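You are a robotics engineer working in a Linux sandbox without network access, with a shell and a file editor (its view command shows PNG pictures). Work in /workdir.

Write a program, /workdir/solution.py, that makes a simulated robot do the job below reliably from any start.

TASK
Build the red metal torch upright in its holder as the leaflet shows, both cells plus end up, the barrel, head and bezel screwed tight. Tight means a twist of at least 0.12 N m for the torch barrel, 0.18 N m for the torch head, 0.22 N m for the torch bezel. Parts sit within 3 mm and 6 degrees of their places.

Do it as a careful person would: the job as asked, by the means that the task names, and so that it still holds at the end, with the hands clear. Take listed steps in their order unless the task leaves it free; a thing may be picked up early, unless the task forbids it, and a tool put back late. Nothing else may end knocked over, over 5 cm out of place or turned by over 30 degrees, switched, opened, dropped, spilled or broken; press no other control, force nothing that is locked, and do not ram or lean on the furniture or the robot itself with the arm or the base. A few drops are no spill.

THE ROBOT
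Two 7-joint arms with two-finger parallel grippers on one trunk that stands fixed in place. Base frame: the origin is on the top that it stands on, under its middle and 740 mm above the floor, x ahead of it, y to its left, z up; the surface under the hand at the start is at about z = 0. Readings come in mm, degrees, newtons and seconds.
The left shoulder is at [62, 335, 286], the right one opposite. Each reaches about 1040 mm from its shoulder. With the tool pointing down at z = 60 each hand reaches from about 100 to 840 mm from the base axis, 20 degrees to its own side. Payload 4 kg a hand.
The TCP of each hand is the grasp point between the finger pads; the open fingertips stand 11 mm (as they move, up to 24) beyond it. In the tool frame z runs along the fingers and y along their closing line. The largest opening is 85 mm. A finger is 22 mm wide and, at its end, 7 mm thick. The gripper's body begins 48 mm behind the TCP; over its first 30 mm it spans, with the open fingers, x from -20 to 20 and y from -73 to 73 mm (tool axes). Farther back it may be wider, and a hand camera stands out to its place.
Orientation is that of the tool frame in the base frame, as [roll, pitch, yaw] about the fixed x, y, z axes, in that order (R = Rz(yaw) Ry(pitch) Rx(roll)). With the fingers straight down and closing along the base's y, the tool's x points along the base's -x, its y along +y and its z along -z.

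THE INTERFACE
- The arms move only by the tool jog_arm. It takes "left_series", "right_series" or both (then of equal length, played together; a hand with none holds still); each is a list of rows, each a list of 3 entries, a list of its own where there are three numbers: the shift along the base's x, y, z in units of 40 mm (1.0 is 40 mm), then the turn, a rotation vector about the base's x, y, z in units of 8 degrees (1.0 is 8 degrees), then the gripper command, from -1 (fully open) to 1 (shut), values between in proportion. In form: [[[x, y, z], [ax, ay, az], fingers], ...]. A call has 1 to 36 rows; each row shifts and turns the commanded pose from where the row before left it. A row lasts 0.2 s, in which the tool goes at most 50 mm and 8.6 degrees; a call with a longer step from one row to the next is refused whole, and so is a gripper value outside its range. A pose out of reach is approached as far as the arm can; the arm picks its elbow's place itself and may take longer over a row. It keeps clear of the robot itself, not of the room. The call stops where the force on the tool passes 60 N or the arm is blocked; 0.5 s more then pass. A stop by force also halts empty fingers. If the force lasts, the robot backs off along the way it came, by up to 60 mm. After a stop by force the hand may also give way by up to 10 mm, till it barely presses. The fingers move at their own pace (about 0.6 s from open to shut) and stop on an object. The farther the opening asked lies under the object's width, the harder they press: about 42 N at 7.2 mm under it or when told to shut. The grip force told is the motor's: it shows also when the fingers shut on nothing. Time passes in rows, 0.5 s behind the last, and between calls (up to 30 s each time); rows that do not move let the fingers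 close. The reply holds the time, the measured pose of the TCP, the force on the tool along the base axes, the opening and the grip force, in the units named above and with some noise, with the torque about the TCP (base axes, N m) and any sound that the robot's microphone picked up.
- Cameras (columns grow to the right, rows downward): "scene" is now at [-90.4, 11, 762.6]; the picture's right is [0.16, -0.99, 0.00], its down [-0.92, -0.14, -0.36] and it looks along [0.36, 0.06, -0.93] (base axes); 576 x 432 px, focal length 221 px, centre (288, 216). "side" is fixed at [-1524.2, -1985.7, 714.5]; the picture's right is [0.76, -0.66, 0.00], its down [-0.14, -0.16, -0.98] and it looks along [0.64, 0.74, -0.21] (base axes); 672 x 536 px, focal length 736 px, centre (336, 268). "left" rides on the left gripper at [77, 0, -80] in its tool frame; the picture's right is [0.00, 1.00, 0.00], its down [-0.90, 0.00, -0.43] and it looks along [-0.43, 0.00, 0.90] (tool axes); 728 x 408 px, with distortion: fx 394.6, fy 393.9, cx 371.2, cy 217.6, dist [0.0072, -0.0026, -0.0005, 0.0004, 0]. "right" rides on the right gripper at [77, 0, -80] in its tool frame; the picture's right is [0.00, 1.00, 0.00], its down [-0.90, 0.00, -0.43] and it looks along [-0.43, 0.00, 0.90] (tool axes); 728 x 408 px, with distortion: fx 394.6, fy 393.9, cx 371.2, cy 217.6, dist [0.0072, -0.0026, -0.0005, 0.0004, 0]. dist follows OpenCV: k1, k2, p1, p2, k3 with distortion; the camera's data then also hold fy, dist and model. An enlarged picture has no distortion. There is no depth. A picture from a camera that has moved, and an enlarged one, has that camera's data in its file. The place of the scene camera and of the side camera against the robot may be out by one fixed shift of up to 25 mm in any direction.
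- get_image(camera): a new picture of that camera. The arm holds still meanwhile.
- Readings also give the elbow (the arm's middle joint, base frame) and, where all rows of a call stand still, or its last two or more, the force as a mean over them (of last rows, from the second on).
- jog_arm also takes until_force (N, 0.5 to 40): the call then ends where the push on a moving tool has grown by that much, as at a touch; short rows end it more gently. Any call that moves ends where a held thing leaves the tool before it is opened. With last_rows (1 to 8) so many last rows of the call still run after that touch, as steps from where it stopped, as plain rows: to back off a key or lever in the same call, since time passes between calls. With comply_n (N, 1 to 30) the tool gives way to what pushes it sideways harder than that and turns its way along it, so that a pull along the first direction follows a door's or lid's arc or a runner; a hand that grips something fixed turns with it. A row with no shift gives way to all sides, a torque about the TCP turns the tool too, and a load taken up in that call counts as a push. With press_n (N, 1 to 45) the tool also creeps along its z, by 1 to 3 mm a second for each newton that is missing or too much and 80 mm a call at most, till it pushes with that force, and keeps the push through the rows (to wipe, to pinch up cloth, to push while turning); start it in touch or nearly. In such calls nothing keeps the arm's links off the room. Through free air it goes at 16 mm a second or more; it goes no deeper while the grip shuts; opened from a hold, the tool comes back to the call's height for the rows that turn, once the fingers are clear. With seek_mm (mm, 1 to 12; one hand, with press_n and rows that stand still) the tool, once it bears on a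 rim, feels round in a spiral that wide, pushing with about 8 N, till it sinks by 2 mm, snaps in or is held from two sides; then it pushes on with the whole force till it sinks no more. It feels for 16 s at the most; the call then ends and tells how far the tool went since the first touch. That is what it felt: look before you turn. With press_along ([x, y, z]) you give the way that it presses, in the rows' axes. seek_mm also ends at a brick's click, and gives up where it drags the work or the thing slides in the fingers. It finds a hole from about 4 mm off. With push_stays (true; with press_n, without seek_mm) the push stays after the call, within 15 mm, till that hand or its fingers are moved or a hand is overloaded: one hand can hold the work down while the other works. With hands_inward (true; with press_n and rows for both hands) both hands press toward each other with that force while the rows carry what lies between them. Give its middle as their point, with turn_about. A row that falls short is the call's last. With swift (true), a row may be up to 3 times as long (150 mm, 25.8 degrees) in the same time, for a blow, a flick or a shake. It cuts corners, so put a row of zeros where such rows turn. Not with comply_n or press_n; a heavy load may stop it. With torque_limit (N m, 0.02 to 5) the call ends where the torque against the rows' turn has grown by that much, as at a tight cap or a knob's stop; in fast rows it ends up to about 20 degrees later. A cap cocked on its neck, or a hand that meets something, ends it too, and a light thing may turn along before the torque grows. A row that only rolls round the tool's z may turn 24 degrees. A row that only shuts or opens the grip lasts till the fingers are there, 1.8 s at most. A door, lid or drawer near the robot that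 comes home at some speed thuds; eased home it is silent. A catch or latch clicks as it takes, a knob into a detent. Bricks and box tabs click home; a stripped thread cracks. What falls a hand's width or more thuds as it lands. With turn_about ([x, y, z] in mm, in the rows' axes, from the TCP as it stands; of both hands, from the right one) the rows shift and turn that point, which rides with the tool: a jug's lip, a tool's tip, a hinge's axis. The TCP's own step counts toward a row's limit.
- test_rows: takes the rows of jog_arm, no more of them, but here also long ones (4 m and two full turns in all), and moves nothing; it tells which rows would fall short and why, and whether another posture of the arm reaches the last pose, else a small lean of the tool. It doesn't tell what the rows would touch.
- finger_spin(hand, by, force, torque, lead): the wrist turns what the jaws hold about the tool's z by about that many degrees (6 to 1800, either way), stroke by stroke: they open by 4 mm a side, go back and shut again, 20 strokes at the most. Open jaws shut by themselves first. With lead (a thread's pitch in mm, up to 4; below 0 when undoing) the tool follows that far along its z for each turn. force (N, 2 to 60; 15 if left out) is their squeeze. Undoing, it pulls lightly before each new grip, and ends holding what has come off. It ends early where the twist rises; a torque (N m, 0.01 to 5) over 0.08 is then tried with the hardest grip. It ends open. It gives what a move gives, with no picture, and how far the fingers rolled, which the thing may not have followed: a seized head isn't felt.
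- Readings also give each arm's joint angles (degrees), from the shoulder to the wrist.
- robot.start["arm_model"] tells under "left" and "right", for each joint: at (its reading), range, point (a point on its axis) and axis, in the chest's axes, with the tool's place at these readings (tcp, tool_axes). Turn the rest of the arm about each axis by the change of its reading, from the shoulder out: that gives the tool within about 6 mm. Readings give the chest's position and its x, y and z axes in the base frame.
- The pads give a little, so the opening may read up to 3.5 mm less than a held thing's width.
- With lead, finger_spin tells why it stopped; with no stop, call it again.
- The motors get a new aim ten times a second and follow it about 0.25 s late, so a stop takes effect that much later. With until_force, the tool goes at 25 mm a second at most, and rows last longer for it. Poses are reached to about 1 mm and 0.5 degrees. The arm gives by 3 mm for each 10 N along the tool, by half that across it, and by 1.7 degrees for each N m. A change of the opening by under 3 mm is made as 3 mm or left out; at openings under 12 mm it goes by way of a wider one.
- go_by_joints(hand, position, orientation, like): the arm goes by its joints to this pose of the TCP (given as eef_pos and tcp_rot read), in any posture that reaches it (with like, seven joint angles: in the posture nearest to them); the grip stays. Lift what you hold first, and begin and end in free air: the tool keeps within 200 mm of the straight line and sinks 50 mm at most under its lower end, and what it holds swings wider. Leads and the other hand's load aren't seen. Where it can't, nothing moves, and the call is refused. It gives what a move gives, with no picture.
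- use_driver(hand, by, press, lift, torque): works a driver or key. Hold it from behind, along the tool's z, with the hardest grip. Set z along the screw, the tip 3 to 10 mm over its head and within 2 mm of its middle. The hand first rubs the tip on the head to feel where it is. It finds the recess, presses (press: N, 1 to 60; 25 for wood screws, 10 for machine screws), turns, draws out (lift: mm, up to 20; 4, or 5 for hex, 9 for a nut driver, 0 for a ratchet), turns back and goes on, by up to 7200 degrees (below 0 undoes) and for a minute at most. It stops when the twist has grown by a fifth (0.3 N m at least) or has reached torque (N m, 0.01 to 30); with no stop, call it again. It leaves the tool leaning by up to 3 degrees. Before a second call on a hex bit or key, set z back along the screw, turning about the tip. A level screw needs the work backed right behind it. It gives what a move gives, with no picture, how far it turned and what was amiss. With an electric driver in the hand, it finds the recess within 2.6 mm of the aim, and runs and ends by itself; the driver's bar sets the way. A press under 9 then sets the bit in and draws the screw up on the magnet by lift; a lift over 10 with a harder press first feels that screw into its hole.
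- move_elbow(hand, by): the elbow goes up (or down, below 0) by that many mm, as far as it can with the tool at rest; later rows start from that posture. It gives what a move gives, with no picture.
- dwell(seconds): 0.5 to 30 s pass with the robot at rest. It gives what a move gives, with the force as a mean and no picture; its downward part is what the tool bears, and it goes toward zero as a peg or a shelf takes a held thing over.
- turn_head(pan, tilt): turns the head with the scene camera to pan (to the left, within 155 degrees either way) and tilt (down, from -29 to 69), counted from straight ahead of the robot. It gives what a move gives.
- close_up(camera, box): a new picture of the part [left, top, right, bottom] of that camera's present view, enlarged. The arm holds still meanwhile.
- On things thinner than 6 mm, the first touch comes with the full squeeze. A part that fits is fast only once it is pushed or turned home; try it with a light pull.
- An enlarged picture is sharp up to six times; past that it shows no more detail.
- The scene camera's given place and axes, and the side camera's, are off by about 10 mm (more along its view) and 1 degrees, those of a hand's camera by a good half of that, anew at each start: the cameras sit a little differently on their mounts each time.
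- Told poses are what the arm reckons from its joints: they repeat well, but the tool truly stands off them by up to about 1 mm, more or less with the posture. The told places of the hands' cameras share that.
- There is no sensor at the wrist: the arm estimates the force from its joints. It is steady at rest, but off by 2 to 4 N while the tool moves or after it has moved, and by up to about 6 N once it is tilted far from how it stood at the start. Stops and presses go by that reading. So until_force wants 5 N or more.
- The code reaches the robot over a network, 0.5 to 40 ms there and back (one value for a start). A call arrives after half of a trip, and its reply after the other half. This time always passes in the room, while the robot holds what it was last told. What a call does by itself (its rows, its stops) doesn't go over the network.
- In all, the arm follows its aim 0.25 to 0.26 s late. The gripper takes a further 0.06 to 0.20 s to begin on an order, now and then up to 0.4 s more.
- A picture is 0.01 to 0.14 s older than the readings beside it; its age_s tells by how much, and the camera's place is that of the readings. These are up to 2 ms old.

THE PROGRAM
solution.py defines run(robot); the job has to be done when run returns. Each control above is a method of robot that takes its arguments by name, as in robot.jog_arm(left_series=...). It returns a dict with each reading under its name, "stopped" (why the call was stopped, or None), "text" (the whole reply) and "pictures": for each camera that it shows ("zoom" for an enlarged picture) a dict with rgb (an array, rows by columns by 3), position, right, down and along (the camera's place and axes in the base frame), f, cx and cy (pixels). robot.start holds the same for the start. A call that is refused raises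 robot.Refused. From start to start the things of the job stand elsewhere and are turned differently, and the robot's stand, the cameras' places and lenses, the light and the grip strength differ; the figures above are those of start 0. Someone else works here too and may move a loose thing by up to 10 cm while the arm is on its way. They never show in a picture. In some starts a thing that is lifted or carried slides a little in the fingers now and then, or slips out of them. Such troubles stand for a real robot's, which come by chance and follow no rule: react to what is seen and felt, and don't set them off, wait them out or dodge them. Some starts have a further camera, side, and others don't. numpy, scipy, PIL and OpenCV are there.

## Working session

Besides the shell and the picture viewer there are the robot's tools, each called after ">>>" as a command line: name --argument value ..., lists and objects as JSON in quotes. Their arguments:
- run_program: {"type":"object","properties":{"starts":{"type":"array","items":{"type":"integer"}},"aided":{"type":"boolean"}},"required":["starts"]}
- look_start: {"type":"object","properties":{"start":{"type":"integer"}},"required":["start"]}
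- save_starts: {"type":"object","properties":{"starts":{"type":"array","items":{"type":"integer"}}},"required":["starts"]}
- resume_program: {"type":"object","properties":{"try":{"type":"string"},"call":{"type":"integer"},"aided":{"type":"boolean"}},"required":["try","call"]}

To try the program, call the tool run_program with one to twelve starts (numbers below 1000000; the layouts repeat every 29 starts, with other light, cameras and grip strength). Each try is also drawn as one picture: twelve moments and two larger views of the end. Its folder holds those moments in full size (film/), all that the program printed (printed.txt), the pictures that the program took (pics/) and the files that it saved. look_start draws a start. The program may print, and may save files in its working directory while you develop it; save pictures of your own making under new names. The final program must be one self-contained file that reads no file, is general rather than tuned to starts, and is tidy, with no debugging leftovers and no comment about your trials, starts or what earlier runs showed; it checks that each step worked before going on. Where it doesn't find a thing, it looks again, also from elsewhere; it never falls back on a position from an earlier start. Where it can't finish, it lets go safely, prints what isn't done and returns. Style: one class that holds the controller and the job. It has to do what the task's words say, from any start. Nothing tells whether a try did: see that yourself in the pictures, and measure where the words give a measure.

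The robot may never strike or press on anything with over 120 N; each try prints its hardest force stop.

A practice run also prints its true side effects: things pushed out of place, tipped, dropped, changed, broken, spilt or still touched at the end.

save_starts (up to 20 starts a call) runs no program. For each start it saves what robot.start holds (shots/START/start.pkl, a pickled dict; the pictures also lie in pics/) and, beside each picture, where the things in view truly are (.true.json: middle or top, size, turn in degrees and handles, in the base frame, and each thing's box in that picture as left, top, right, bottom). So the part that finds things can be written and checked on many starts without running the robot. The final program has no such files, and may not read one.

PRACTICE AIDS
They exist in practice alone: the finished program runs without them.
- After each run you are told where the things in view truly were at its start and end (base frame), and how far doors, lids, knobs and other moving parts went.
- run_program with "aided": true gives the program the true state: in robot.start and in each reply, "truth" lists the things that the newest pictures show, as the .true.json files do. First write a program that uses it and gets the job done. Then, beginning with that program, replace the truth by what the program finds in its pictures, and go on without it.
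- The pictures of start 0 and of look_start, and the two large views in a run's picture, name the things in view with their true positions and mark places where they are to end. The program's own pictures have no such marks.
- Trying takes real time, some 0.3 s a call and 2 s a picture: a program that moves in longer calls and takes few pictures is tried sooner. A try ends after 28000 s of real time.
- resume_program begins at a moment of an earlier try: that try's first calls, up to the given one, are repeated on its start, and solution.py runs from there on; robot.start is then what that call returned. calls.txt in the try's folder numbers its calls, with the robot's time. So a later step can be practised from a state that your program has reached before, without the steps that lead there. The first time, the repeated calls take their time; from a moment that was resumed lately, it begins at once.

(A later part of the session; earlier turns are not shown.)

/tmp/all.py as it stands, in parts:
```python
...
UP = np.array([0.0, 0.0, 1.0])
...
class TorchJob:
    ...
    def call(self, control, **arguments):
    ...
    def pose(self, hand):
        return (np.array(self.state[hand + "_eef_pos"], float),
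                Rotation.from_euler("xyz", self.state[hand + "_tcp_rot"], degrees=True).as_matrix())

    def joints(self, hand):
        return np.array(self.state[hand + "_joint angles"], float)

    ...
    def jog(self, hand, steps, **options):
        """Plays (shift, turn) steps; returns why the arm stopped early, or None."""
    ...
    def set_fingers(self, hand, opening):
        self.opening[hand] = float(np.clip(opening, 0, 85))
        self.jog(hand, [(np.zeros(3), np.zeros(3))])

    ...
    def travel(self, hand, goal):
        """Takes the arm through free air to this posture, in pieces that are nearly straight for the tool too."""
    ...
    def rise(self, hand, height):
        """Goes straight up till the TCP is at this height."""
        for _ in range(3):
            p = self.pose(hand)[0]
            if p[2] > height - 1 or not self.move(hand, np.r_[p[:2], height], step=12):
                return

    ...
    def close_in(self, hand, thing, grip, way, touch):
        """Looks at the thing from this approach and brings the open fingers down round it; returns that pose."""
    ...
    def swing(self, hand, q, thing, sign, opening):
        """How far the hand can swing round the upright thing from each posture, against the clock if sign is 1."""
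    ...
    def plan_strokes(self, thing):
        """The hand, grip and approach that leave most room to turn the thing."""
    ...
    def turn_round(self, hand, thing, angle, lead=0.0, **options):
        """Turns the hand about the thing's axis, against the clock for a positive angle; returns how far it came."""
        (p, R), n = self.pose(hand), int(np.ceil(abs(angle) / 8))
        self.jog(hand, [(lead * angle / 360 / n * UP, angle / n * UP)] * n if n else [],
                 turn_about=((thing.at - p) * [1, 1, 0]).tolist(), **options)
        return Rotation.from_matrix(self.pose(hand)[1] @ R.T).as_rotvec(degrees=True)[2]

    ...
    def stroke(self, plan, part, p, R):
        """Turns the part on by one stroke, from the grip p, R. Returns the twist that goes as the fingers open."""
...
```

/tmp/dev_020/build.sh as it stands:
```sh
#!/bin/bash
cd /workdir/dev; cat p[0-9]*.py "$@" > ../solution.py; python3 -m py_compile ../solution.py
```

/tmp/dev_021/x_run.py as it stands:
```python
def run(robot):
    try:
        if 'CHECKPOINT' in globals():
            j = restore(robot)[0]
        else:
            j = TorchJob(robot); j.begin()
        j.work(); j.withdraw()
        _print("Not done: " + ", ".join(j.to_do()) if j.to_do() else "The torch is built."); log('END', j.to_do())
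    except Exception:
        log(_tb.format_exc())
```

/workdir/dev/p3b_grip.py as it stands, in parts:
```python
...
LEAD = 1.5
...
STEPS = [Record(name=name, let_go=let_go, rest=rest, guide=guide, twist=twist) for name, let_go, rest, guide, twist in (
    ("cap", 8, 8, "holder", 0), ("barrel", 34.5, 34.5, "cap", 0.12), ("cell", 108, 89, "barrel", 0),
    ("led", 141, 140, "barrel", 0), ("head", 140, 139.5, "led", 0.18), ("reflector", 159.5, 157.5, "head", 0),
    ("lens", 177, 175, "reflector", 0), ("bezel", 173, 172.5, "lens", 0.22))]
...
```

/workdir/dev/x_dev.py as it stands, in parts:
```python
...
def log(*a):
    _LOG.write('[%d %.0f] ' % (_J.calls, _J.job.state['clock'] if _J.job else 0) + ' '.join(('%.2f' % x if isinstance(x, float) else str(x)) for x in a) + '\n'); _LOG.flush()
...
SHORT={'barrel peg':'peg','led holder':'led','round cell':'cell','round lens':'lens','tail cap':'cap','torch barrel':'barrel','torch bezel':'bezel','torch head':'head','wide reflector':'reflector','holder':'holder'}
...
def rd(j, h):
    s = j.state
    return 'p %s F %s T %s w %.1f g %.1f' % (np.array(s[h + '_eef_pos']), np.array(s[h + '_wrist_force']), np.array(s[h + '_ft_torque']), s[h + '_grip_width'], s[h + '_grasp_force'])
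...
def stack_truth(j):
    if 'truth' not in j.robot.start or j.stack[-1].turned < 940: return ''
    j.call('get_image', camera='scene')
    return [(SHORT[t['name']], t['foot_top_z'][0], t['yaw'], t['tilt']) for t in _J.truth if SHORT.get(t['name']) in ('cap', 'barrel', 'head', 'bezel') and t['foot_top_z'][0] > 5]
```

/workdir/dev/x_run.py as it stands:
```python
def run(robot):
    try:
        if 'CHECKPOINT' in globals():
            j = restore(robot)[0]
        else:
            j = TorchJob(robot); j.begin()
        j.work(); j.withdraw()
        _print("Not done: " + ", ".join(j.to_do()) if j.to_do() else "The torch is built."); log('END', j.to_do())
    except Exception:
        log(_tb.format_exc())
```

```bash
cd /workdir/dev; cat p0_head.py; cat p3b_grip.py; grep -n "checkpoint\|plan \|strokes" ../runs/024_start39/log.txt | cut -c1-120
```

```text
"""Builds the metal torch in its holder, in the leaflet's order. Lengths are in mm, angles in degrees."""
import functools
from types import SimpleNamespace as Record

import cv2
import numpy as np
from scipy import ndimage
from scipy.optimize import least_squares
from scipy.spatial.transform import Rotation



# ---------------------------------------------------------------- the steps, and how the parts are gripped

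PLATE = 8.0
LEAD = 1.5
THREAD = 1080.0
TRIES = 16
# For each part in the leaflet's order: the height of its foot where it is let go and where it then rests, the part
# that it is aimed by, and the least twist (N m) that makes it tight. Of the two cells, the upper one is listed.
STEPS = [Record(name=name, let_go=let_go, rest=rest, guide=guide, twist=twist) for name, let_go, rest, guide, twist in (
    ("cap", 8, 8, "holder", 0), ("barrel", 34.5, 34.5, "cap", 0.12), ("cell", 108, 89, "barrel", 0),
    ("led", 141, 140, "barrel", 0), ("head", 140, 139.5, "led", 0.18), ("reflector", 159.5, 157.5, "head", 0),
    ("lens", 177, 175, "reflector", 0), ("bezel", 173, 172.5, "lens", 0.22))]
GRIP_HEIGHT = {"cap": 15.5, "barrel": 86, "cell": 39, "led": 4.5, "head": 21, "reflector": 18, "lens": 3.5, "bezel": 4}
TURN_HEIGHT = {"barrel": 98, "head": 30.5, "bezel": 13}
TILT_COST = {tilt: 1.5 * abs(tilt) + 20 * (tilt < 0) for tilt in (0, 12, 24, -12, 36, -24, 48, -36)}


def grip_opening(name):
    """What the fingers are told to shut to: delicate parts get a light grip."""
    return WIDTH[name] - 5 if name in ("reflector", "lens") else 0


def across(thing):
    """The part's width between the fingers."""
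    return WIDTH[thing.name] if upright(thing) else 2 * RADIUS[thing.name]


def convincing(seen):
    """Whether the edges and colours that were measured are those of the part. A standing barrel mirrors the mat."""
    if seen.name == "barrel" and upright(seen):
        return seen.fit > 0.48
    return seen.likeness > -0.2 and seen.fit + 0.15 * min(seen.likeness, 1) > 0.6


def sits_at(seen, seat):
    return apart(seen, seat) < 4 and -6 < seen.at[2] - seat.at[2] < 2.5 and lean_of(seen) < (3 if seen.name == "led" else 5)


def grips_on(thing):
    """Grips, best first, with the tool tilted from the part's axis; the tool's point 'pad' is on that axis at 'height'."""
    tip, grips = tip_length(WIDTH[thing.name] - 2), []
    if upright(thing):
        for tilt, cost in TILT_COST.items():
            lean = np.sin(np.radians(tilt))
            x = -np.clip(25 * lean, -6, 6)
            grips.append(Record(tilt=tilt, pad=np.array([x, 0, tip]), cost=cost,
                                height=GRIP_HEIGHT[thing.name] + (11 - abs(x)) * abs(lean)))
    else:
        for tilt, share, floor in zip(*grid((40, 55, 70, 90, 110, 130, -55, -70, -90, -110), (0.6, 0.75, 0.4), (3, 8))):
            lean, level = np.abs([np.sin(np.radians(tilt)), np.cos(np.radians(tilt))])
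            depth = max(4, (WIDTH[thing.name] / 2 - floor - 11 * level) / lean)
            grips.append(Record(tilt=tilt, pad=np.array([0, 0, tip - depth]), height=share * HEIGHT[thing.name],
                                cost=abs(abs(tilt) - 55) / 2 + 10 * (tilt < 0) + 200 * abs(share - 0.6) + 6 * floor))
    return sorted(grips, key=lambda grip: grip.cost)


def turning_grips(name):
    """Grips for screwing, best first, with the part's widest band in the middle of the pads."""
    pad = np.array([0, 0, tip_length(WIDTH[name] - 2) - 12])
    return [Record(tilt=tilt, pad=pad, height=TURN_HEIGHT[name], cost=cost) for tilt, cost in TILT_COST.items()]


def azimuths(thing, grip):
    """The sides of the part from which it can be gripped."""
    if not upright(thing):
        return np.array([0.0 if grip.tilt > 0 else 180.0])
    return np.arange(30.0, 390, 60 if thing.name == "cap" else 15)


def tool_poses(thing, grip, sides):
    R = thing.R @ tool_frame(sides, grip.tilt)
    return thing.at + grip.height * thing.R[:, 2] - R @ grip.pad, R


def into_frame(p, R, thing):
    return changed(thing, at=R.T @ (thing.at - p), R=R.T @ thing.R)


def out_of_frame(p, R, thing):
    return changed(thing, at=p + R @ thing.at, R=R @ thing.R)


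def filling(thing):
    """Balls (x, y, z, radius) along the thing's axis."""
    radius, height = RADIUS[thing.name], HEIGHT[thing.name]
    end = min(0.7 * radius / height, 0.5)
    return np.array([[*on_axis(thing, share), radius] for share in np.linspace(end, 1 - end, int(height / radius) + 1)])


def level_heading(R):
    """The level direction toward the camera's side of a tool that closes level."""
    return unit(np.cross(UP, R[..., 1]))
5:[67 158] checkpoint 67
6:[67 158] plan cap left 0 15.50 38.70 seat
18:[100 232] checkpoint 100
20:[111 250] plan barrel left -55.00 69.60 49.63 [ 184. -152.    0.]
28:[139 298] checkpoint 139
29:[139 298] plan barrel left 0 86.00 6.10 seat
41:[173 335] checkpoint 173
42:[173 335] strokes left 0 180.00 0.56
60:[270 472] checkpoint 270
61:[270 472] plan cell left 0 39.00 6.39 seat
73:[305 511] checkpoint 305
74:[305 511] plan cell right 0 39.00 9.56 seat
86:[343 561] checkpoint 343
87:[343 561] plan led right 36 7.44 61.07 seat
100:[379 600] checkpoint 379
101:[379 600] plan head right 0 21.00 5.74 seat
113:[413 636] checkpoint 413
114:[413 636] strokes right 0 180.00 2.51
132:[506 785] checkpoint 506
133:[506 785] plan reflector right 0 18.00 7.25 seat
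145:[539 820] checkpoint 539
146:[539 820] plan lens left 0 3.50 8.55 seat
158:[576 860] checkpoint 576
159:[576 860] plan bezel left 0 4.00 7.82 seat
171:[609 896] checkpoint 609
172:[609 896] strokes left 0 180.00 0.53
190:[706 1036] checkpoint 706
```

```bash
cd /workdir/dev; cat p4_ctl.py
```

```text
# ---------------------------------------------------------------- the job

class TorchJob:
    def __init__(self, robot):
        self.robot = robot
        self.state = robot.start
        self.rng = np.random.default_rng(0)
        self.arms = {h: arm_from(robot.start["arm_model"][h], np.array(robot.start["chest position"])) for h in HANDS}
        self.opening = {h: 85.0 for h in HANDS}
        self.load = {h: None for h in HANDS}
        self.lens, self.correction = {}, {h: np.zeros(6) for h in HANDS}
        for hand in HANDS:
            lens, (p, R) = picture_from(robot.start["pictures"][hand]), self.pose(hand)
            lens.at, lens.axes = R.T @ (lens.at - p), R.T @ lens.axes
            self.lens[hand] = lens
        self.fixed = list(MAST)
        for arm in self.arms.values():
            x, y, z = arm.shoulder
            self.fixed += [cylinder((x, y, 0), (x, y, z), 48), cylinder((x - 36, y, 0), (x - 36, y, 110), 32)]
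        self.room = None
        self.bulk = None
        self.views = []
        self.leaflets = []
        self.things = []
        self.stack = []
        self.tint = {}
        self.last_seen = {}
        self.holder = None
        self.setbacks = 0

    # ------------------------------------------------------------ readings and moves

    def call(self, control, **arguments):
        try:
            reply = getattr(self.robot, control)(**arguments)
        except self.robot.Refused as refusal:
            raise Setback("%s was refused: %s" % (control, refusal))
        if "left_eef_pos" in reply:
            self.state = reply
        return reply

    def pose(self, hand):
        return (np.array(self.state[hand + "_eef_pos"], float),
                Rotation.from_euler("xyz", self.state[hand + "_tcp_rot"], degrees=True).as_matrix())

    def joints(self, hand):
        return np.array(self.state[hand + "_joint angles"], float)

    def width(self, hand):
        return float(self.state[hand + "_grip_width"])

    def jog(self, hand, steps, **options):
        """Plays (shift, turn) steps; returns why the arm stopped early, or None."""
        fingers = float(np.clip(1 - self.opening[hand] / 42.5, -1, 1))
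        rows = [[[float(v) / 40 for v in shift], [float(v) / 8 for v in turn], fingers] for shift, turn in steps]
        for first in range(0, len(rows), 36):
            stopped = self.call("jog_arm", **{hand + "_series": rows[first:first + 36]}, **options)["stopped"]
            if stopped:
                return stopped
        return None

    def move(self, hand, p, R=None, step=20.0, **options):
        """A straight move of the TCP, in rows of at most step."""
        at, frame = self.pose(hand)
        turn = Rotation.from_matrix((frame if R is None else R) @ frame.T).as_rotvec(degrees=True)
        n = int(max(1, np.ceil(np.linalg.norm(p - at) / step), np.ceil(np.linalg.norm(turn) / 6)))
        return self.jog(hand, [((p - at) / n, turn / n)] * n, **options)

    def set_fingers(self, hand, opening):
        self.opening[hand] = float(np.clip(opening, 0, 85))
        self.jog(hand, [(np.zeros(3), np.zeros(3))])

    # ------------------------------------------------------------ keeping clear

    def robot_balls(self, hand, q=None, width=None):
        """Balls (x, y, z, radius) that fill this arm and its hand."""
        p, R, points, _ = forward(self.arms[hand], self.joints(hand) if q is None else q)
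        width = self.width(hand) if width is None else width
        tool, (centres, radii) = np.vstack([finger_balls(width), body_balls(width)]), link_balls(points)
        return np.vstack([np.c_[tool[:, :3] @ R[0].T + p, tool[:, 3]], np.c_[centres[0], radii]])

    def screens(self, hand, q=None, width=None):
        """Balls for all of the robot that may stand between this hand's camera (or the head's) and the bench."""
        balls = [np.c_[c[:3] + np.linspace(-1, 1, int(2.5 * c[6] / c[7]) + 2)[:, None] * max(c[6] - c[7] / 2, 0) * c[3:6],
                       np.full(int(2.5 * c[6] / c[7]) + 2, 1.05 * c[7])] for c in self.fixed if c[7] < 100]
        for h in HANDS:
            own = self.robot_balls(h, q, width) if h == hand else self.robot_balls(h)
            balls.append(np.delete(own, len(finger_balls(0)), 0) if h == hand else own)
        return np.vstack(balls)

    def solids(self, skip=()):
        return [c for thing in self.things if not any(thing is s for s in skip) for c in thing_cylinders(thing)]

    def room_distance(self, points):
        """Distance to the walls and to the bulky things on the bench."""
        low, high = self.room
        walls = np.minimum(points[..., :2] - low, high - points[..., :2]).min(-1)
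        if self.bulk is None:
            return np.minimum(walls, points[..., 2] - TALLEST)
        index = np.round((points - BENCH[0, 0]) / [CELL, CELL, 2 * CELL]).astype(int)
        index = np.clip(index, 0, np.array(self.bulk.shape) - 1)
        above = np.maximum(points[..., 2] - (self.bulk.shape[2] - 1) * 2 * CELL, 0)
        bulk = self.bulk[index[..., 0], index[..., 1], index[..., 2]] + above
        return np.min([walls, bulk] + [leaflet_distance(points, leaflet) + 3 for leaflet in self.leaflets], 0)

    def clearance(self, hand, q, width, touch=(), load=None, other=PARKED, margin=0):
        """The room to spare round the arm in each posture (below 0: too close), with the other arm in its posture.

        The fingers may be at the things in touch; the hand and its load keep the margin besides."""
        spare = np.full(len(q), -1e3)
        good = ~np.isnan(q[:, 0])
        if not good.any():
            return spare
        p, R, points, _ = forward(self.arms[hand], q[good])

        def placed(balls):
            return np.float32(p[:, None] + balls[:, :3] @ R.transpose(0, 2, 1)), balls[:, 3]

        def gap(a, ra, b, rb):
            return (np.linalg.norm(a[:, :, None] - b[:, None], axis=-1) - ra[:, None] - rb).min((1, 2))

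        (body, rb), (links, rl) = placed(body_balls(width)), link_balls(points)
        tips, rt = placed(finger_balls(width) if load is None else np.vstack([finger_balls(width), load]))
        other = self.robot_balls(OTHER[hand], other)[len(finger_balls(0)):]
        links, upper = np.float32(links), slice(0, 5)
        gaps = [gap(body, rb, links[:, upper], rl[upper]) - 15, gap(tips, rt, links[:, upper], rl[upper]) - 15,
                gap(body[:, [0, 8, 14]], rb[[0, 8, 14]], links[:, 7:12], rl[7:12]) - 20]
        for centres, radii, reserve, solids, floor in ((tips, rt, 1 + margin, self.solids(touch), 50 if touch else 0),
                                                       (body, rb, 4 + margin, self.solids(), 0),
                                                       (links[:, 3:], rl[3:], 12, self.solids(), 0)):
            near = np.minimum(cylinder_distance(centres, solids), self.room_distance(centres) - 3)
            near = np.minimum(near, cylinder_distance(centres, self.fixed) - 10)
            gaps += [(np.minimum(near, centres[..., 2] + floor) - radii).min(1) - reserve,
                     gap(centres, radii, np.float32(other[None, :, :3]), other[:, 3]) - 25]
        spare[good] = np.min(gaps, 0)
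        return spare

    def route(self, hand, goal):
        """Postures from the present one to the goal with clear straight lines in joint space between them."""
        arm, ends = self.arms[hand], np.array([self.joints(hand), goal])
        spare = functools.partial(self.clearance, hand, width=self.width(hand), load=self.load_balls(hand),
                                  other=self.joints(OTHER[hand]), margin=10)
        at_ends, weights = spare(ends), np.array([1, 1, 1, 1, 0.7, 0.7, 0.3])

        def advance(a, b):
            """How far the arm gets from a toward b, and whether that is all the way."""
            line = np.linspace(a, b, int(np.abs((b - a) * weights).max() / 1.5) + 2)
            need = np.minimum(0, (at_ends - 2 + 0.25 * np.abs(line[:, None] - ends).max(2)).min(1))
            for first in range(0, len(line), 24):
                blocked = np.flatnonzero(spare(line[first:first + 24]) < need[first:first + 24])
                if len(blocked):
                    return line[max(first + blocked[0] - 3, 0)], False
            return b, True

        def grow(paths, target):
            nearest = min(paths, key=lambda path: np.linalg.norm((path[-1] - target) * weights))
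            reached, whole = advance(nearest[-1], target)
            paths.append(nearest + [reached])
            return whole

        def aim(tries):
            shares = self.rng.random(7) if tries % 3 else self.rng.random()
            scatter = self.rng.normal(0, 8 + tries / 8, 7) - self.rng.random() * np.array([0, 25, 0, 20, 0, 0, 0])
            return np.clip(ends[0] + shares * (goal - ends[0]) + scatter, arm.low + 10, arm.high - 10)

        if advance(*ends)[1]:
            return [goal]
        trees = [[[end]] for end in ends]
        p, R, _, _ = forward(arm, ends)
        for tree, raised in zip(trees, follow(arm, ends, p + 100 * UP, R, 6)):
            if not np.isnan(raised[0]):
                grow(tree, raised)
        for tries in range(500):
            grow(trees[tries % 2], aim(tries))
            if grow(trees[1 - tries % 2], trees[tries % 2][-1][-1]):
                break
        else:
            raise Setback("no clear way for the %s arm" % hand)
        path = trees[0][-1] + trees[1][-1][-2::-1]
        for _ in range(3):
            path = [q for a, b in zip(path, path[1:]) for q in np.linspace(a, b, 3, endpoint=False)] + [path[-1]]
            short, k = [path[0]], 0
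            while k < len(path) - 1:
                k = next((n for n in range(len(path) - 1, k + 1, -1) if advance(path[k], path[n])[1]), k + 1)
                short.append(path[k])
            path = short[::-1]
        return path[-2::-1]

    def travel(self, hand, goal):
        """Takes the arm through free air to this posture, in pieces that are nearly straight for the tool too."""
        arm = self.arms[hand]
        if np.abs(goal - self.joints(hand)).max() < 0.5:
            return
        for target in self.route(hand, goal):
            start = self.joints(hand)
            ends = forward(arm, np.linspace(start, target, 3))[0]
            pieces = int(np.sqrt(np.linalg.norm(ends[1] - (ends[0] + ends[2]) / 2) / 35)) + 1
            for q in np.linspace(start, target, pieces + 1)[1:]:
                p, R, _, _ = forward(arm, q)
                reply = self.call("go_by_joints", hand=hand, position=p[0].tolist(), like=q.tolist(),
                                  orientation=Rotation.from_matrix(R[0]).as_euler("xyz", degrees=True).tolist())
                if reply["stopped"]:
                    raise Setback("the %s arm was stopped: %s" % (hand, reply["stopped"]))

    def travel_to_any(self, hand, goals):
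        """Travels to the first of these postures that can be reached; returns its index."""
        for index, goal in enumerate(goals[:5]):
            try:
                self.travel(hand, goal)
                return index
            except Setback as setback:
                print(setback)
                if self.load[hand] and not self.holding(hand):
                    raise
        raise Setback("the %s arm reaches none of the poses" % hand)

    def parked(self, hand):
        return np.abs(self.joints(hand) - PARKED).max() < 10

    def park(self, hand):
        """Stands the arm up over its own base, above the other arm's work."""
        if not self.parked(hand):
            self.travel_to_any(hand, [PARKED + [0, lean, 0, 0, 0, 0, 0] for lean in (0, 6, -6)])

    def take_turn(self, hand):
        """Gives the bench to this hand."""
        self.park(OTHER[hand])

    # ------------------------------------------------------------ cameras

    def camera_at(self, hand, p, R):
        """The hand's camera with the tool at this pose."""
        lens = self.lens[hand]
        return shifted_camera(changed(lens, at=p + R @ lens.at, axes=R @ lens.axes), self.correction[hand])

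    def corrected(self, picture):
        """The picture with the camera where it is now known to sit."""
        camera = shifted_camera(picture.told, self.correction[picture.hand])
        return changed(picture, at=camera.at, axes=camera.axes)

    def snap(self, hand, point=None, radius=None):
        """A picture from the hand's camera: all of its view, or enlarged round a point."""
        if point is None:
            shot = self.call("get_image", camera=hand)["pictures"][hand]
        else:
            camera = self.camera_at(hand, *self.pose(hand))
            size = np.array(camera.rgb.shape[1::-1])
            half = size * np.clip(1.1 * camera.focal[1] * radius / ((point - camera.at) @ camera.axes[:, 2]) / size[1],
                                  1 / 12, 0.45)
            middle = np.clip(project(camera, point), half, size - half)
            box = np.r_[np.ceil(middle - half), np.floor(middle + half)].astype(int).tolist()
            shot = self.call("close_up", camera=hand, box=box)["pictures"]["zoom"]
        told = picture_from(shot)
        told = changed(told, hand=hand, screens=self.screens(hand))
        return self.corrected(changed(told, told=told))

    # ------------------------------------------------------------ the bench

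    def find_room(self):
        """The arms keep over the bench or where the robot already stood, for walls may adjoin it."""
        self.call("turn_head", pan=0, tilt=69)
        mat = np.zeros(BENCH.shape[:2], bool)
        for shot in (self.robot.start["pictures"]["scene"], self.call("get_image", camera="scene")["pictures"]["scene"]):
            picture = picture_from(shot)
            pixels, t = project(picture, BENCH), tints(picture.rgb)
            mat |= is_mat(sample(t - mat_tint(picture.rgb), pixels)) & in_frame(picture, pixels)
        self.stood = np.vstack([self.robot_balls(h) for h in HANDS] + [[*MAST[2][:3], 70]])
        self.set_room(mat, 15)

    def set_room(self, mat, doubt):
        seen = BENCH[cv2.morphologyEx(np.uint8(mat), cv2.MORPH_OPEN, disc(3)) > 0][:, :2]
        self.bench = np.percentile(seen, [0.3, 99.7], axis=0)
        low = np.minimum(self.bench[0] + doubt, (self.stood[:, :2] - self.stood[:, 3:]).min(0) - 16)
        high = np.maximum(self.bench[1] - doubt, (self.stood[:, :2] + self.stood[:, 3:]).max(0) + 16)
        self.room = (low, high)

    def lookouts(self, hand, heights=(430, 520), count=500):
        """Random clear postures from which the hand's camera looks down on the bench."""
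        side = np.sign(self.arms[hand].shoulder[1])
        eye = np.c_[self.rng.uniform(-60, 480, count), side * self.rng.uniform(-150, 800, count),
                    self.rng.uniform(*heights, count)]
        R = tool_frame(self.rng.uniform(-180, 180, count), self.rng.uniform(5, 35, count))
        q = inverse(self.arms[hand], eye - R @ self.lens[hand].at, R, self.rng.normal(0, 12, count))
        return q[self.clearance(hand, q, 85, margin=12) > 3]

    def cover(self, hand, spots, wanted, enough):
        """Yields pictures from lookouts, chosen one by one to show as much as possible of what is still wanted."""
        self.set_fingers(hand, 85)
        q = self.lookouts(hand)
        shown = np.zeros((len(q), len(spots)), bool)
        for k, (p, R) in enumerate(zip(*forward(self.arms[hand], q)[:2])):
            camera = self.camera_at(hand, p, R)
            steep = unit(camera.at - spots)[:, 2] > 0.8
            shown[k] = in_frame(camera, project(camera, spots), 25) & steep
            shown[k, shown[k]] = ~screened(camera.at, spots[shown[k]], self.screens(hand, q[k], 85) + [0, 0, 0, 8])
        while len(q):
            gain = shown @ wanted
            k = np.argmax(gain / (1 + np.abs(q - self.joints(hand)).max(1) / 500))
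            if gain[k] < enough:
                return
            try:
                self.take_turn(hand)
                self.travel(hand, q[k])
            except Setback as setback:
                print(setback)
            else:
                wanted[shown[k]] *= 0.25
                yield self.snap(hand)
            q, shown = np.delete(q, k, 0), np.delete(shown, k, 0)

    def survey(self):
        """Looks over the bench with both hands' cameras."""
        x, y = grid(np.arange(max(self.bench[0, 0], -80), min(self.bench[1, 0], 440), 30),
                    np.arange(max(self.bench[0, 1], -720), min(self.bench[1, 1], 820), 30))
        spots = np.c_[x, y, 0 * x]
        spots = spots[cylinder_distance(spots + 20 * UP, self.fixed) > 15]
        wanted = np.ones(len(spots))
        for hand in HANDS:
            own = np.sign(self.arms[hand].shoulder[1]) * spots[:, 1] > -30
            mine = wanted * own if hand == HANDS[0] else wanted
            for picture in self.cover(hand, spots, mine, 22):
                self.views.append(picture)
            wanted = np.where(own, mine, wanted)

    def take_stock(self):
        """Finds the leaflets, the parts and whatever else stands on the bench in the survey's pictures."""
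        pictures = [self.corrected(picture) for picture in self.views]
        shown, bare, paper = np.array([bench_view(picture) for picture in pictures]).swapaxes(0, 1)
        self.set_room(bare.any(0), 0)
        count = np.maximum(shown.sum(0), 1)
        self.leaflets = [leaflet for leaflet in find_leaflets(bare.sum(0) / count, paper.sum(0) / count)
                         if self.on_bench(leaflet.at + 40 * leaflet.R[:, 0], 0)]
        backs = [(leaflet.at + LEAFLET.deep * leaflet.R[:, 0])[:2] for leaflet in self.leaflets]
        self.bench = np.percentile(np.vstack([self.bench, *backs]), [0, 100], axis=0)
        self.things = []
        for thing in self.plausible(gather(pictures, AS_LAID_OUT)):
            if len(self.named(thing.name)) < 1 + (thing.name == "cell") and not self.taken(thing):
                self.things.append(thing)
        for thing in self.things:
            self.raise_onto_plate(thing)
        for hand in HANDS:
            tints_seen = [mat_tint(picture.rgb) for picture in pictures if picture.hand == hand]
            self.tint[hand] = np.median([tint for tint in tints_seen if tint is not None], 0)
        self.map_bulk(pictures, shown, bare)

    def raise_onto_plate(self, thing):
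        """A part that stands over the plate of the holder or of the peg stands on it."""
        for plate in self.named("holder") + self.named("peg"):
            piece, offset = PIECES[plate.name][0], (thing.at - plate.at) @ plate.R
            if thing.name in GRIP_HEIGHT and upright(thing) and (
                    np.abs(offset[:2] / [1, piece.stretch]) < WIDTH[plate.name] / 2).all():
                thing.at[2] = PLATE

    def on_bench(self, points, margin):
        return ((points[..., :2] > self.bench[0] + margin) & (points[..., :2] < self.bench[1] - margin)).all(-1)

    def named(self, name):
        return [thing for thing in self.things if thing.name == name]

    def plausible(self, things):
        return [thing for thing in things if thing.fit > 0.3 and self.on_bench(thing.at, 0)
                and cylinder_distance(on_axis(thing, 0.5), self.fixed) > 0
                and all(leaflet_distance(thing.at * [1, 1, 0], leaflet) > 0 for leaflet in self.leaflets)]

    def taken(self, thing):
        """Whether a known thing is already where this one seems to be. The barrel may be on the peg."""
        return any(apart(thing, other) < 22 and {thing.name, other.name} != {"barrel", "peg"} for other in self.things)

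    def map_bulk(self, pictures, shown, bare):
        """Carves the room that other things take up: every ray that ends on the mat or on a known part is free."""
        free = np.zeros(BENCH.shape[:2] + (len(LEVELS) + 1,), bool)
        free[..., -1] = True
        known = np.vstack([filling(thing) for thing in self.things] + [[0, 0, -100, 0]]) + [0, 0, 0, 9]
        for picture, seen, through in zip(pictures, shown, bare.copy()):
            through[seen] |= screened(picture.at, BENCH[seen], known)
            through = cv2.morphologyEx(np.uint8(through), cv2.MORPH_CLOSE, disc(1))
            eye = (picture.at - BENCH[0, 0])[1::-1] / CELL
            for k, z in enumerate(LEVELS[LEVELS < picture.at[2] - 60]):
                scale = 1 - z / picture.at[2]
                shrink = np.c_[scale * np.eye(2), (1 - scale) * eye]
                free[..., k] |= cv2.warpAffine(through, shrink, through.shape[::-1], flags=cv2.INTER_NEAREST) > 0
        foot = self.on_bench(BENCH, 12) & ~free[..., 0] & (cylinder_distance(BENCH + 20 * UP, self.fixed) > 25)
        mapped = np.zeros_like(foot)
        for leaflet in self.leaflets:
            back, along, _ = np.moveaxis((BENCH - leaflet.at) @ leaflet.R, -1, 0)
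            mapped |= (back > -60) & (np.abs(along) < LEAFLET.half + np.where(back < 40, 50, 8))
        tall = cv2.dilate(cv2.morphologyEx(np.uint8(foot & ~mapped), cv2.MORPH_OPEN, disc(28 / CELL)), disc(40 / CELL))
        low = cv2.dilate(cv2.morphologyEx(np.uint8(foot & shown.any(0)), cv2.MORPH_OPEN, disc(12 / CELL)), disc(2))
        height = np.where(mapped, 0, np.maximum(tall * TALLEST, low * 60.0))
        taken = ~free & (np.r_[LEVELS, TALLEST] < height[..., None])
        self.bulk = np.float32(ndimage.distance_transform_edt(~taken, (CELL, CELL, 2 * CELL))) - CELL

    def vantages(self, hand, point, radius, distance, tilts=(-5, 35), count=400):
        """Clear postures, nearest first, from which the hand's camera has a free view of a ball round the point."""
        lens, width = self.lens[hand], self.width(hand)
        R = tool_frame(self.rng.uniform(-180, 180, count), self.rng.uniform(*tilts, count))
        sight = unit(np.c_[self.rng.uniform(-0.25, 0.25, count), self.rng.uniform(-0.25, 0.1, count), np.ones(count)])
        reach = self.rng.uniform(*distance, count)[:, None]
        p = point - np.einsum("nij,nj->ni", R, lens.at + reach * sight @ lens.axes.T)
        q = inverse(self.arms[hand], p, R, self.rng.normal(0, 15, count))
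        q = q[self.clearance(hand, q, width, load=self.load_balls(hand), margin=15) > 3]
        q = q[np.argsort(np.abs(q - self.joints(hand)).max(1))]
        return np.array([posture for posture in q if self.sees(hand, posture, width, point, radius)]).reshape(-1, 7)

    def sees(self, hand, q, width, point, radius):
        p, R, _, _ = forward(self.arms[hand], q)
        camera = self.camera_at(hand, p[0], R[0])
        rim = point + radius * np.array([(0, 0), (1, 0), (0, 1), (-1, 0), (0, -1)]) @ camera.axes[:, :2].T
        return in_frame(camera, project(camera, rim), 8).all() and not screened(
            camera.at, rim, self.screens(hand, q, width)).any()
```

```bash
cd /workdir/dev; cat > x_tq2.py <<'EOF'
STEPS[:] = [s for s in STEPS if s.name not in ('led', 'reflector', 'lens')]
STEPS[-2].guide = 'barrel'; STEPS[-1].guide = 'head'
def _yaws(self):
    self.call('get_image', camera='scene')
    return [(SHORT[t['name']], t['yaw']) for t in _J.truth if SHORT.get(t['name']) in ('cap', 'barrel', 'head', 'bezel','led','lens','reflector') and t['foot_top_z'][0] > 5]
def _step(self, hand, part, angle):
    (p, R) = self.pose(hand)
    z = (np.zeros(3), np.zeros(3))
    self.jog(hand, [(LEAD * angle / 360 * UP, angle * UP), z, z, z, z], turn_about=((part.at - p) * [1, 1, 0]).tolist())
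    part.turned -= Rotation.from_matrix(self.pose(hand)[1] @ R.T).as_rotvec(degrees=True)[2]
    s = self.state
    log('EXP %s %.1f Tz %.2f Fz %.1f w %.1f' % ('on' if angle < 0 else 'undo', part.turned, s[hand + '_ft_torque'][2], s[hand + '_wrist_force'][2], s[hand + '_grip_width']), _yaws(self))
def _screw(self, part):
    plan = self.plan_strokes(part); hand = plan.hand
    log('EXP first', _yaws(self))
    p, R = self.close_in(plan.hand, part, plan.grip, plan.way, self.stack)
    offset = p - part.at
    global THREAD
    THREAD = 1050.0
    while part.turned < 1030: self.stroke(plan, part, offset, R)
    THREAD = 1080.0
    back = self.swing(hand, self.joints(hand)[None], part, 1, plan.way.opening)[0]
    self.turn_round(hand, part, min(back, 90))
    self.set_fingers(hand, 0)
    log('EXP', part.name, rd(self, hand), stack_truth(self))
    for k in range(28): _step(self, hand, part, -3)
    for k in range(16): _step(self, hand, part, 3)
    for k in range(20): _step(self, hand, part, -3)
    self.set_fingers(hand, plan.way.opening)
    self.rise(plan.hand, p[2] + plan.way.hover)
    self.travel(plan.hand, plan.way.q)
    part.twist = 0; part.at[2] -= 0.2
TorchJob.screw = _screw
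EOF
cp ../runs/024_start39/cp_343.txt cp.txt; ./build.sh cp.txt x_dev.py x_tq2.py x_run.py
```

```text
(no output)
```

>>> resume_program --try "024_start39" --call 343 --aided true

```text
start 39: the program ran to its end; ended at 1109 s after 493 calls; force stops 0; side effects: none; picture: runs/026_start39/film.png
truly, at the start (base frame, mm): tail cap middle [178.0, -149.0, 16.0], turned 69.0 degrees; round cell middle [125.0, 163.0, 25.0], turned -5.0 degrees; round cell middle [315.0, 120.0, 25.0], turned -109.0 degrees; led holder middle [93.0, 65.0, 7.0], turned 116.0 degrees; wide reflector middle [281.0, -65.0, 12.0], turned -118.0 degrees; round lens middle [320.0, -167.0, 5.0], turned 105.0 degrees; torch barrel middle [118.0, -134.0, 16.0], turned -158.0 degrees; torch head middle [284.0, 35.0, 21.0], turned -21.0 degrees; torch bezel middle [229.0, -266.0, 10.0], turned 52.0 degrees; leaflet middle [518.0, -25.0, 133.0], turned -90.0 degrees; lens carton middle [540.0, -370.0, 45.0], turned -93.0 degrees; leaflet middle [494.0, -720.0, 133.0], turned -90.0 degrees; burnt module middle [245.0, -560.0, 20.0], turned -70.0 degrees; thumb nut middle [175.0, -673.0, 123.0], turned -90.0 degrees; lantern hood middle [175.0, -720.0, 120.0], turned -90.0 degrees; lantern globe middle [175.0, -720.0, 78.0], turned -90.0 degrees
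truly, at the end (base frame, mm): tail cap middle [175.0, -20.0, 24.0], turned 27.0 degrees; round cell middle [174.0, -20.0, 64.0], turned -1.0 degrees; round cell middle [312.0, 107.0, 25.0], turned -108.0 degrees; led holder middle [93.0, 65.0, 7.0], turned 116.0 degrees; wide reflector middle [281.0, -65.0, 12.0], turned -118.0 degrees; round lens middle [320.0, -167.0, 5.0], turned 105.0 degrees; torch barrel middle [175.0, -20.0, 88.0], turned 12.0 degrees; torch head middle [175.0, -20.0, 156.0], turned -4.0 degrees; torch bezel middle [175.0, -20.0, 178.0], turned 25.0 degrees
The torch is built.
```

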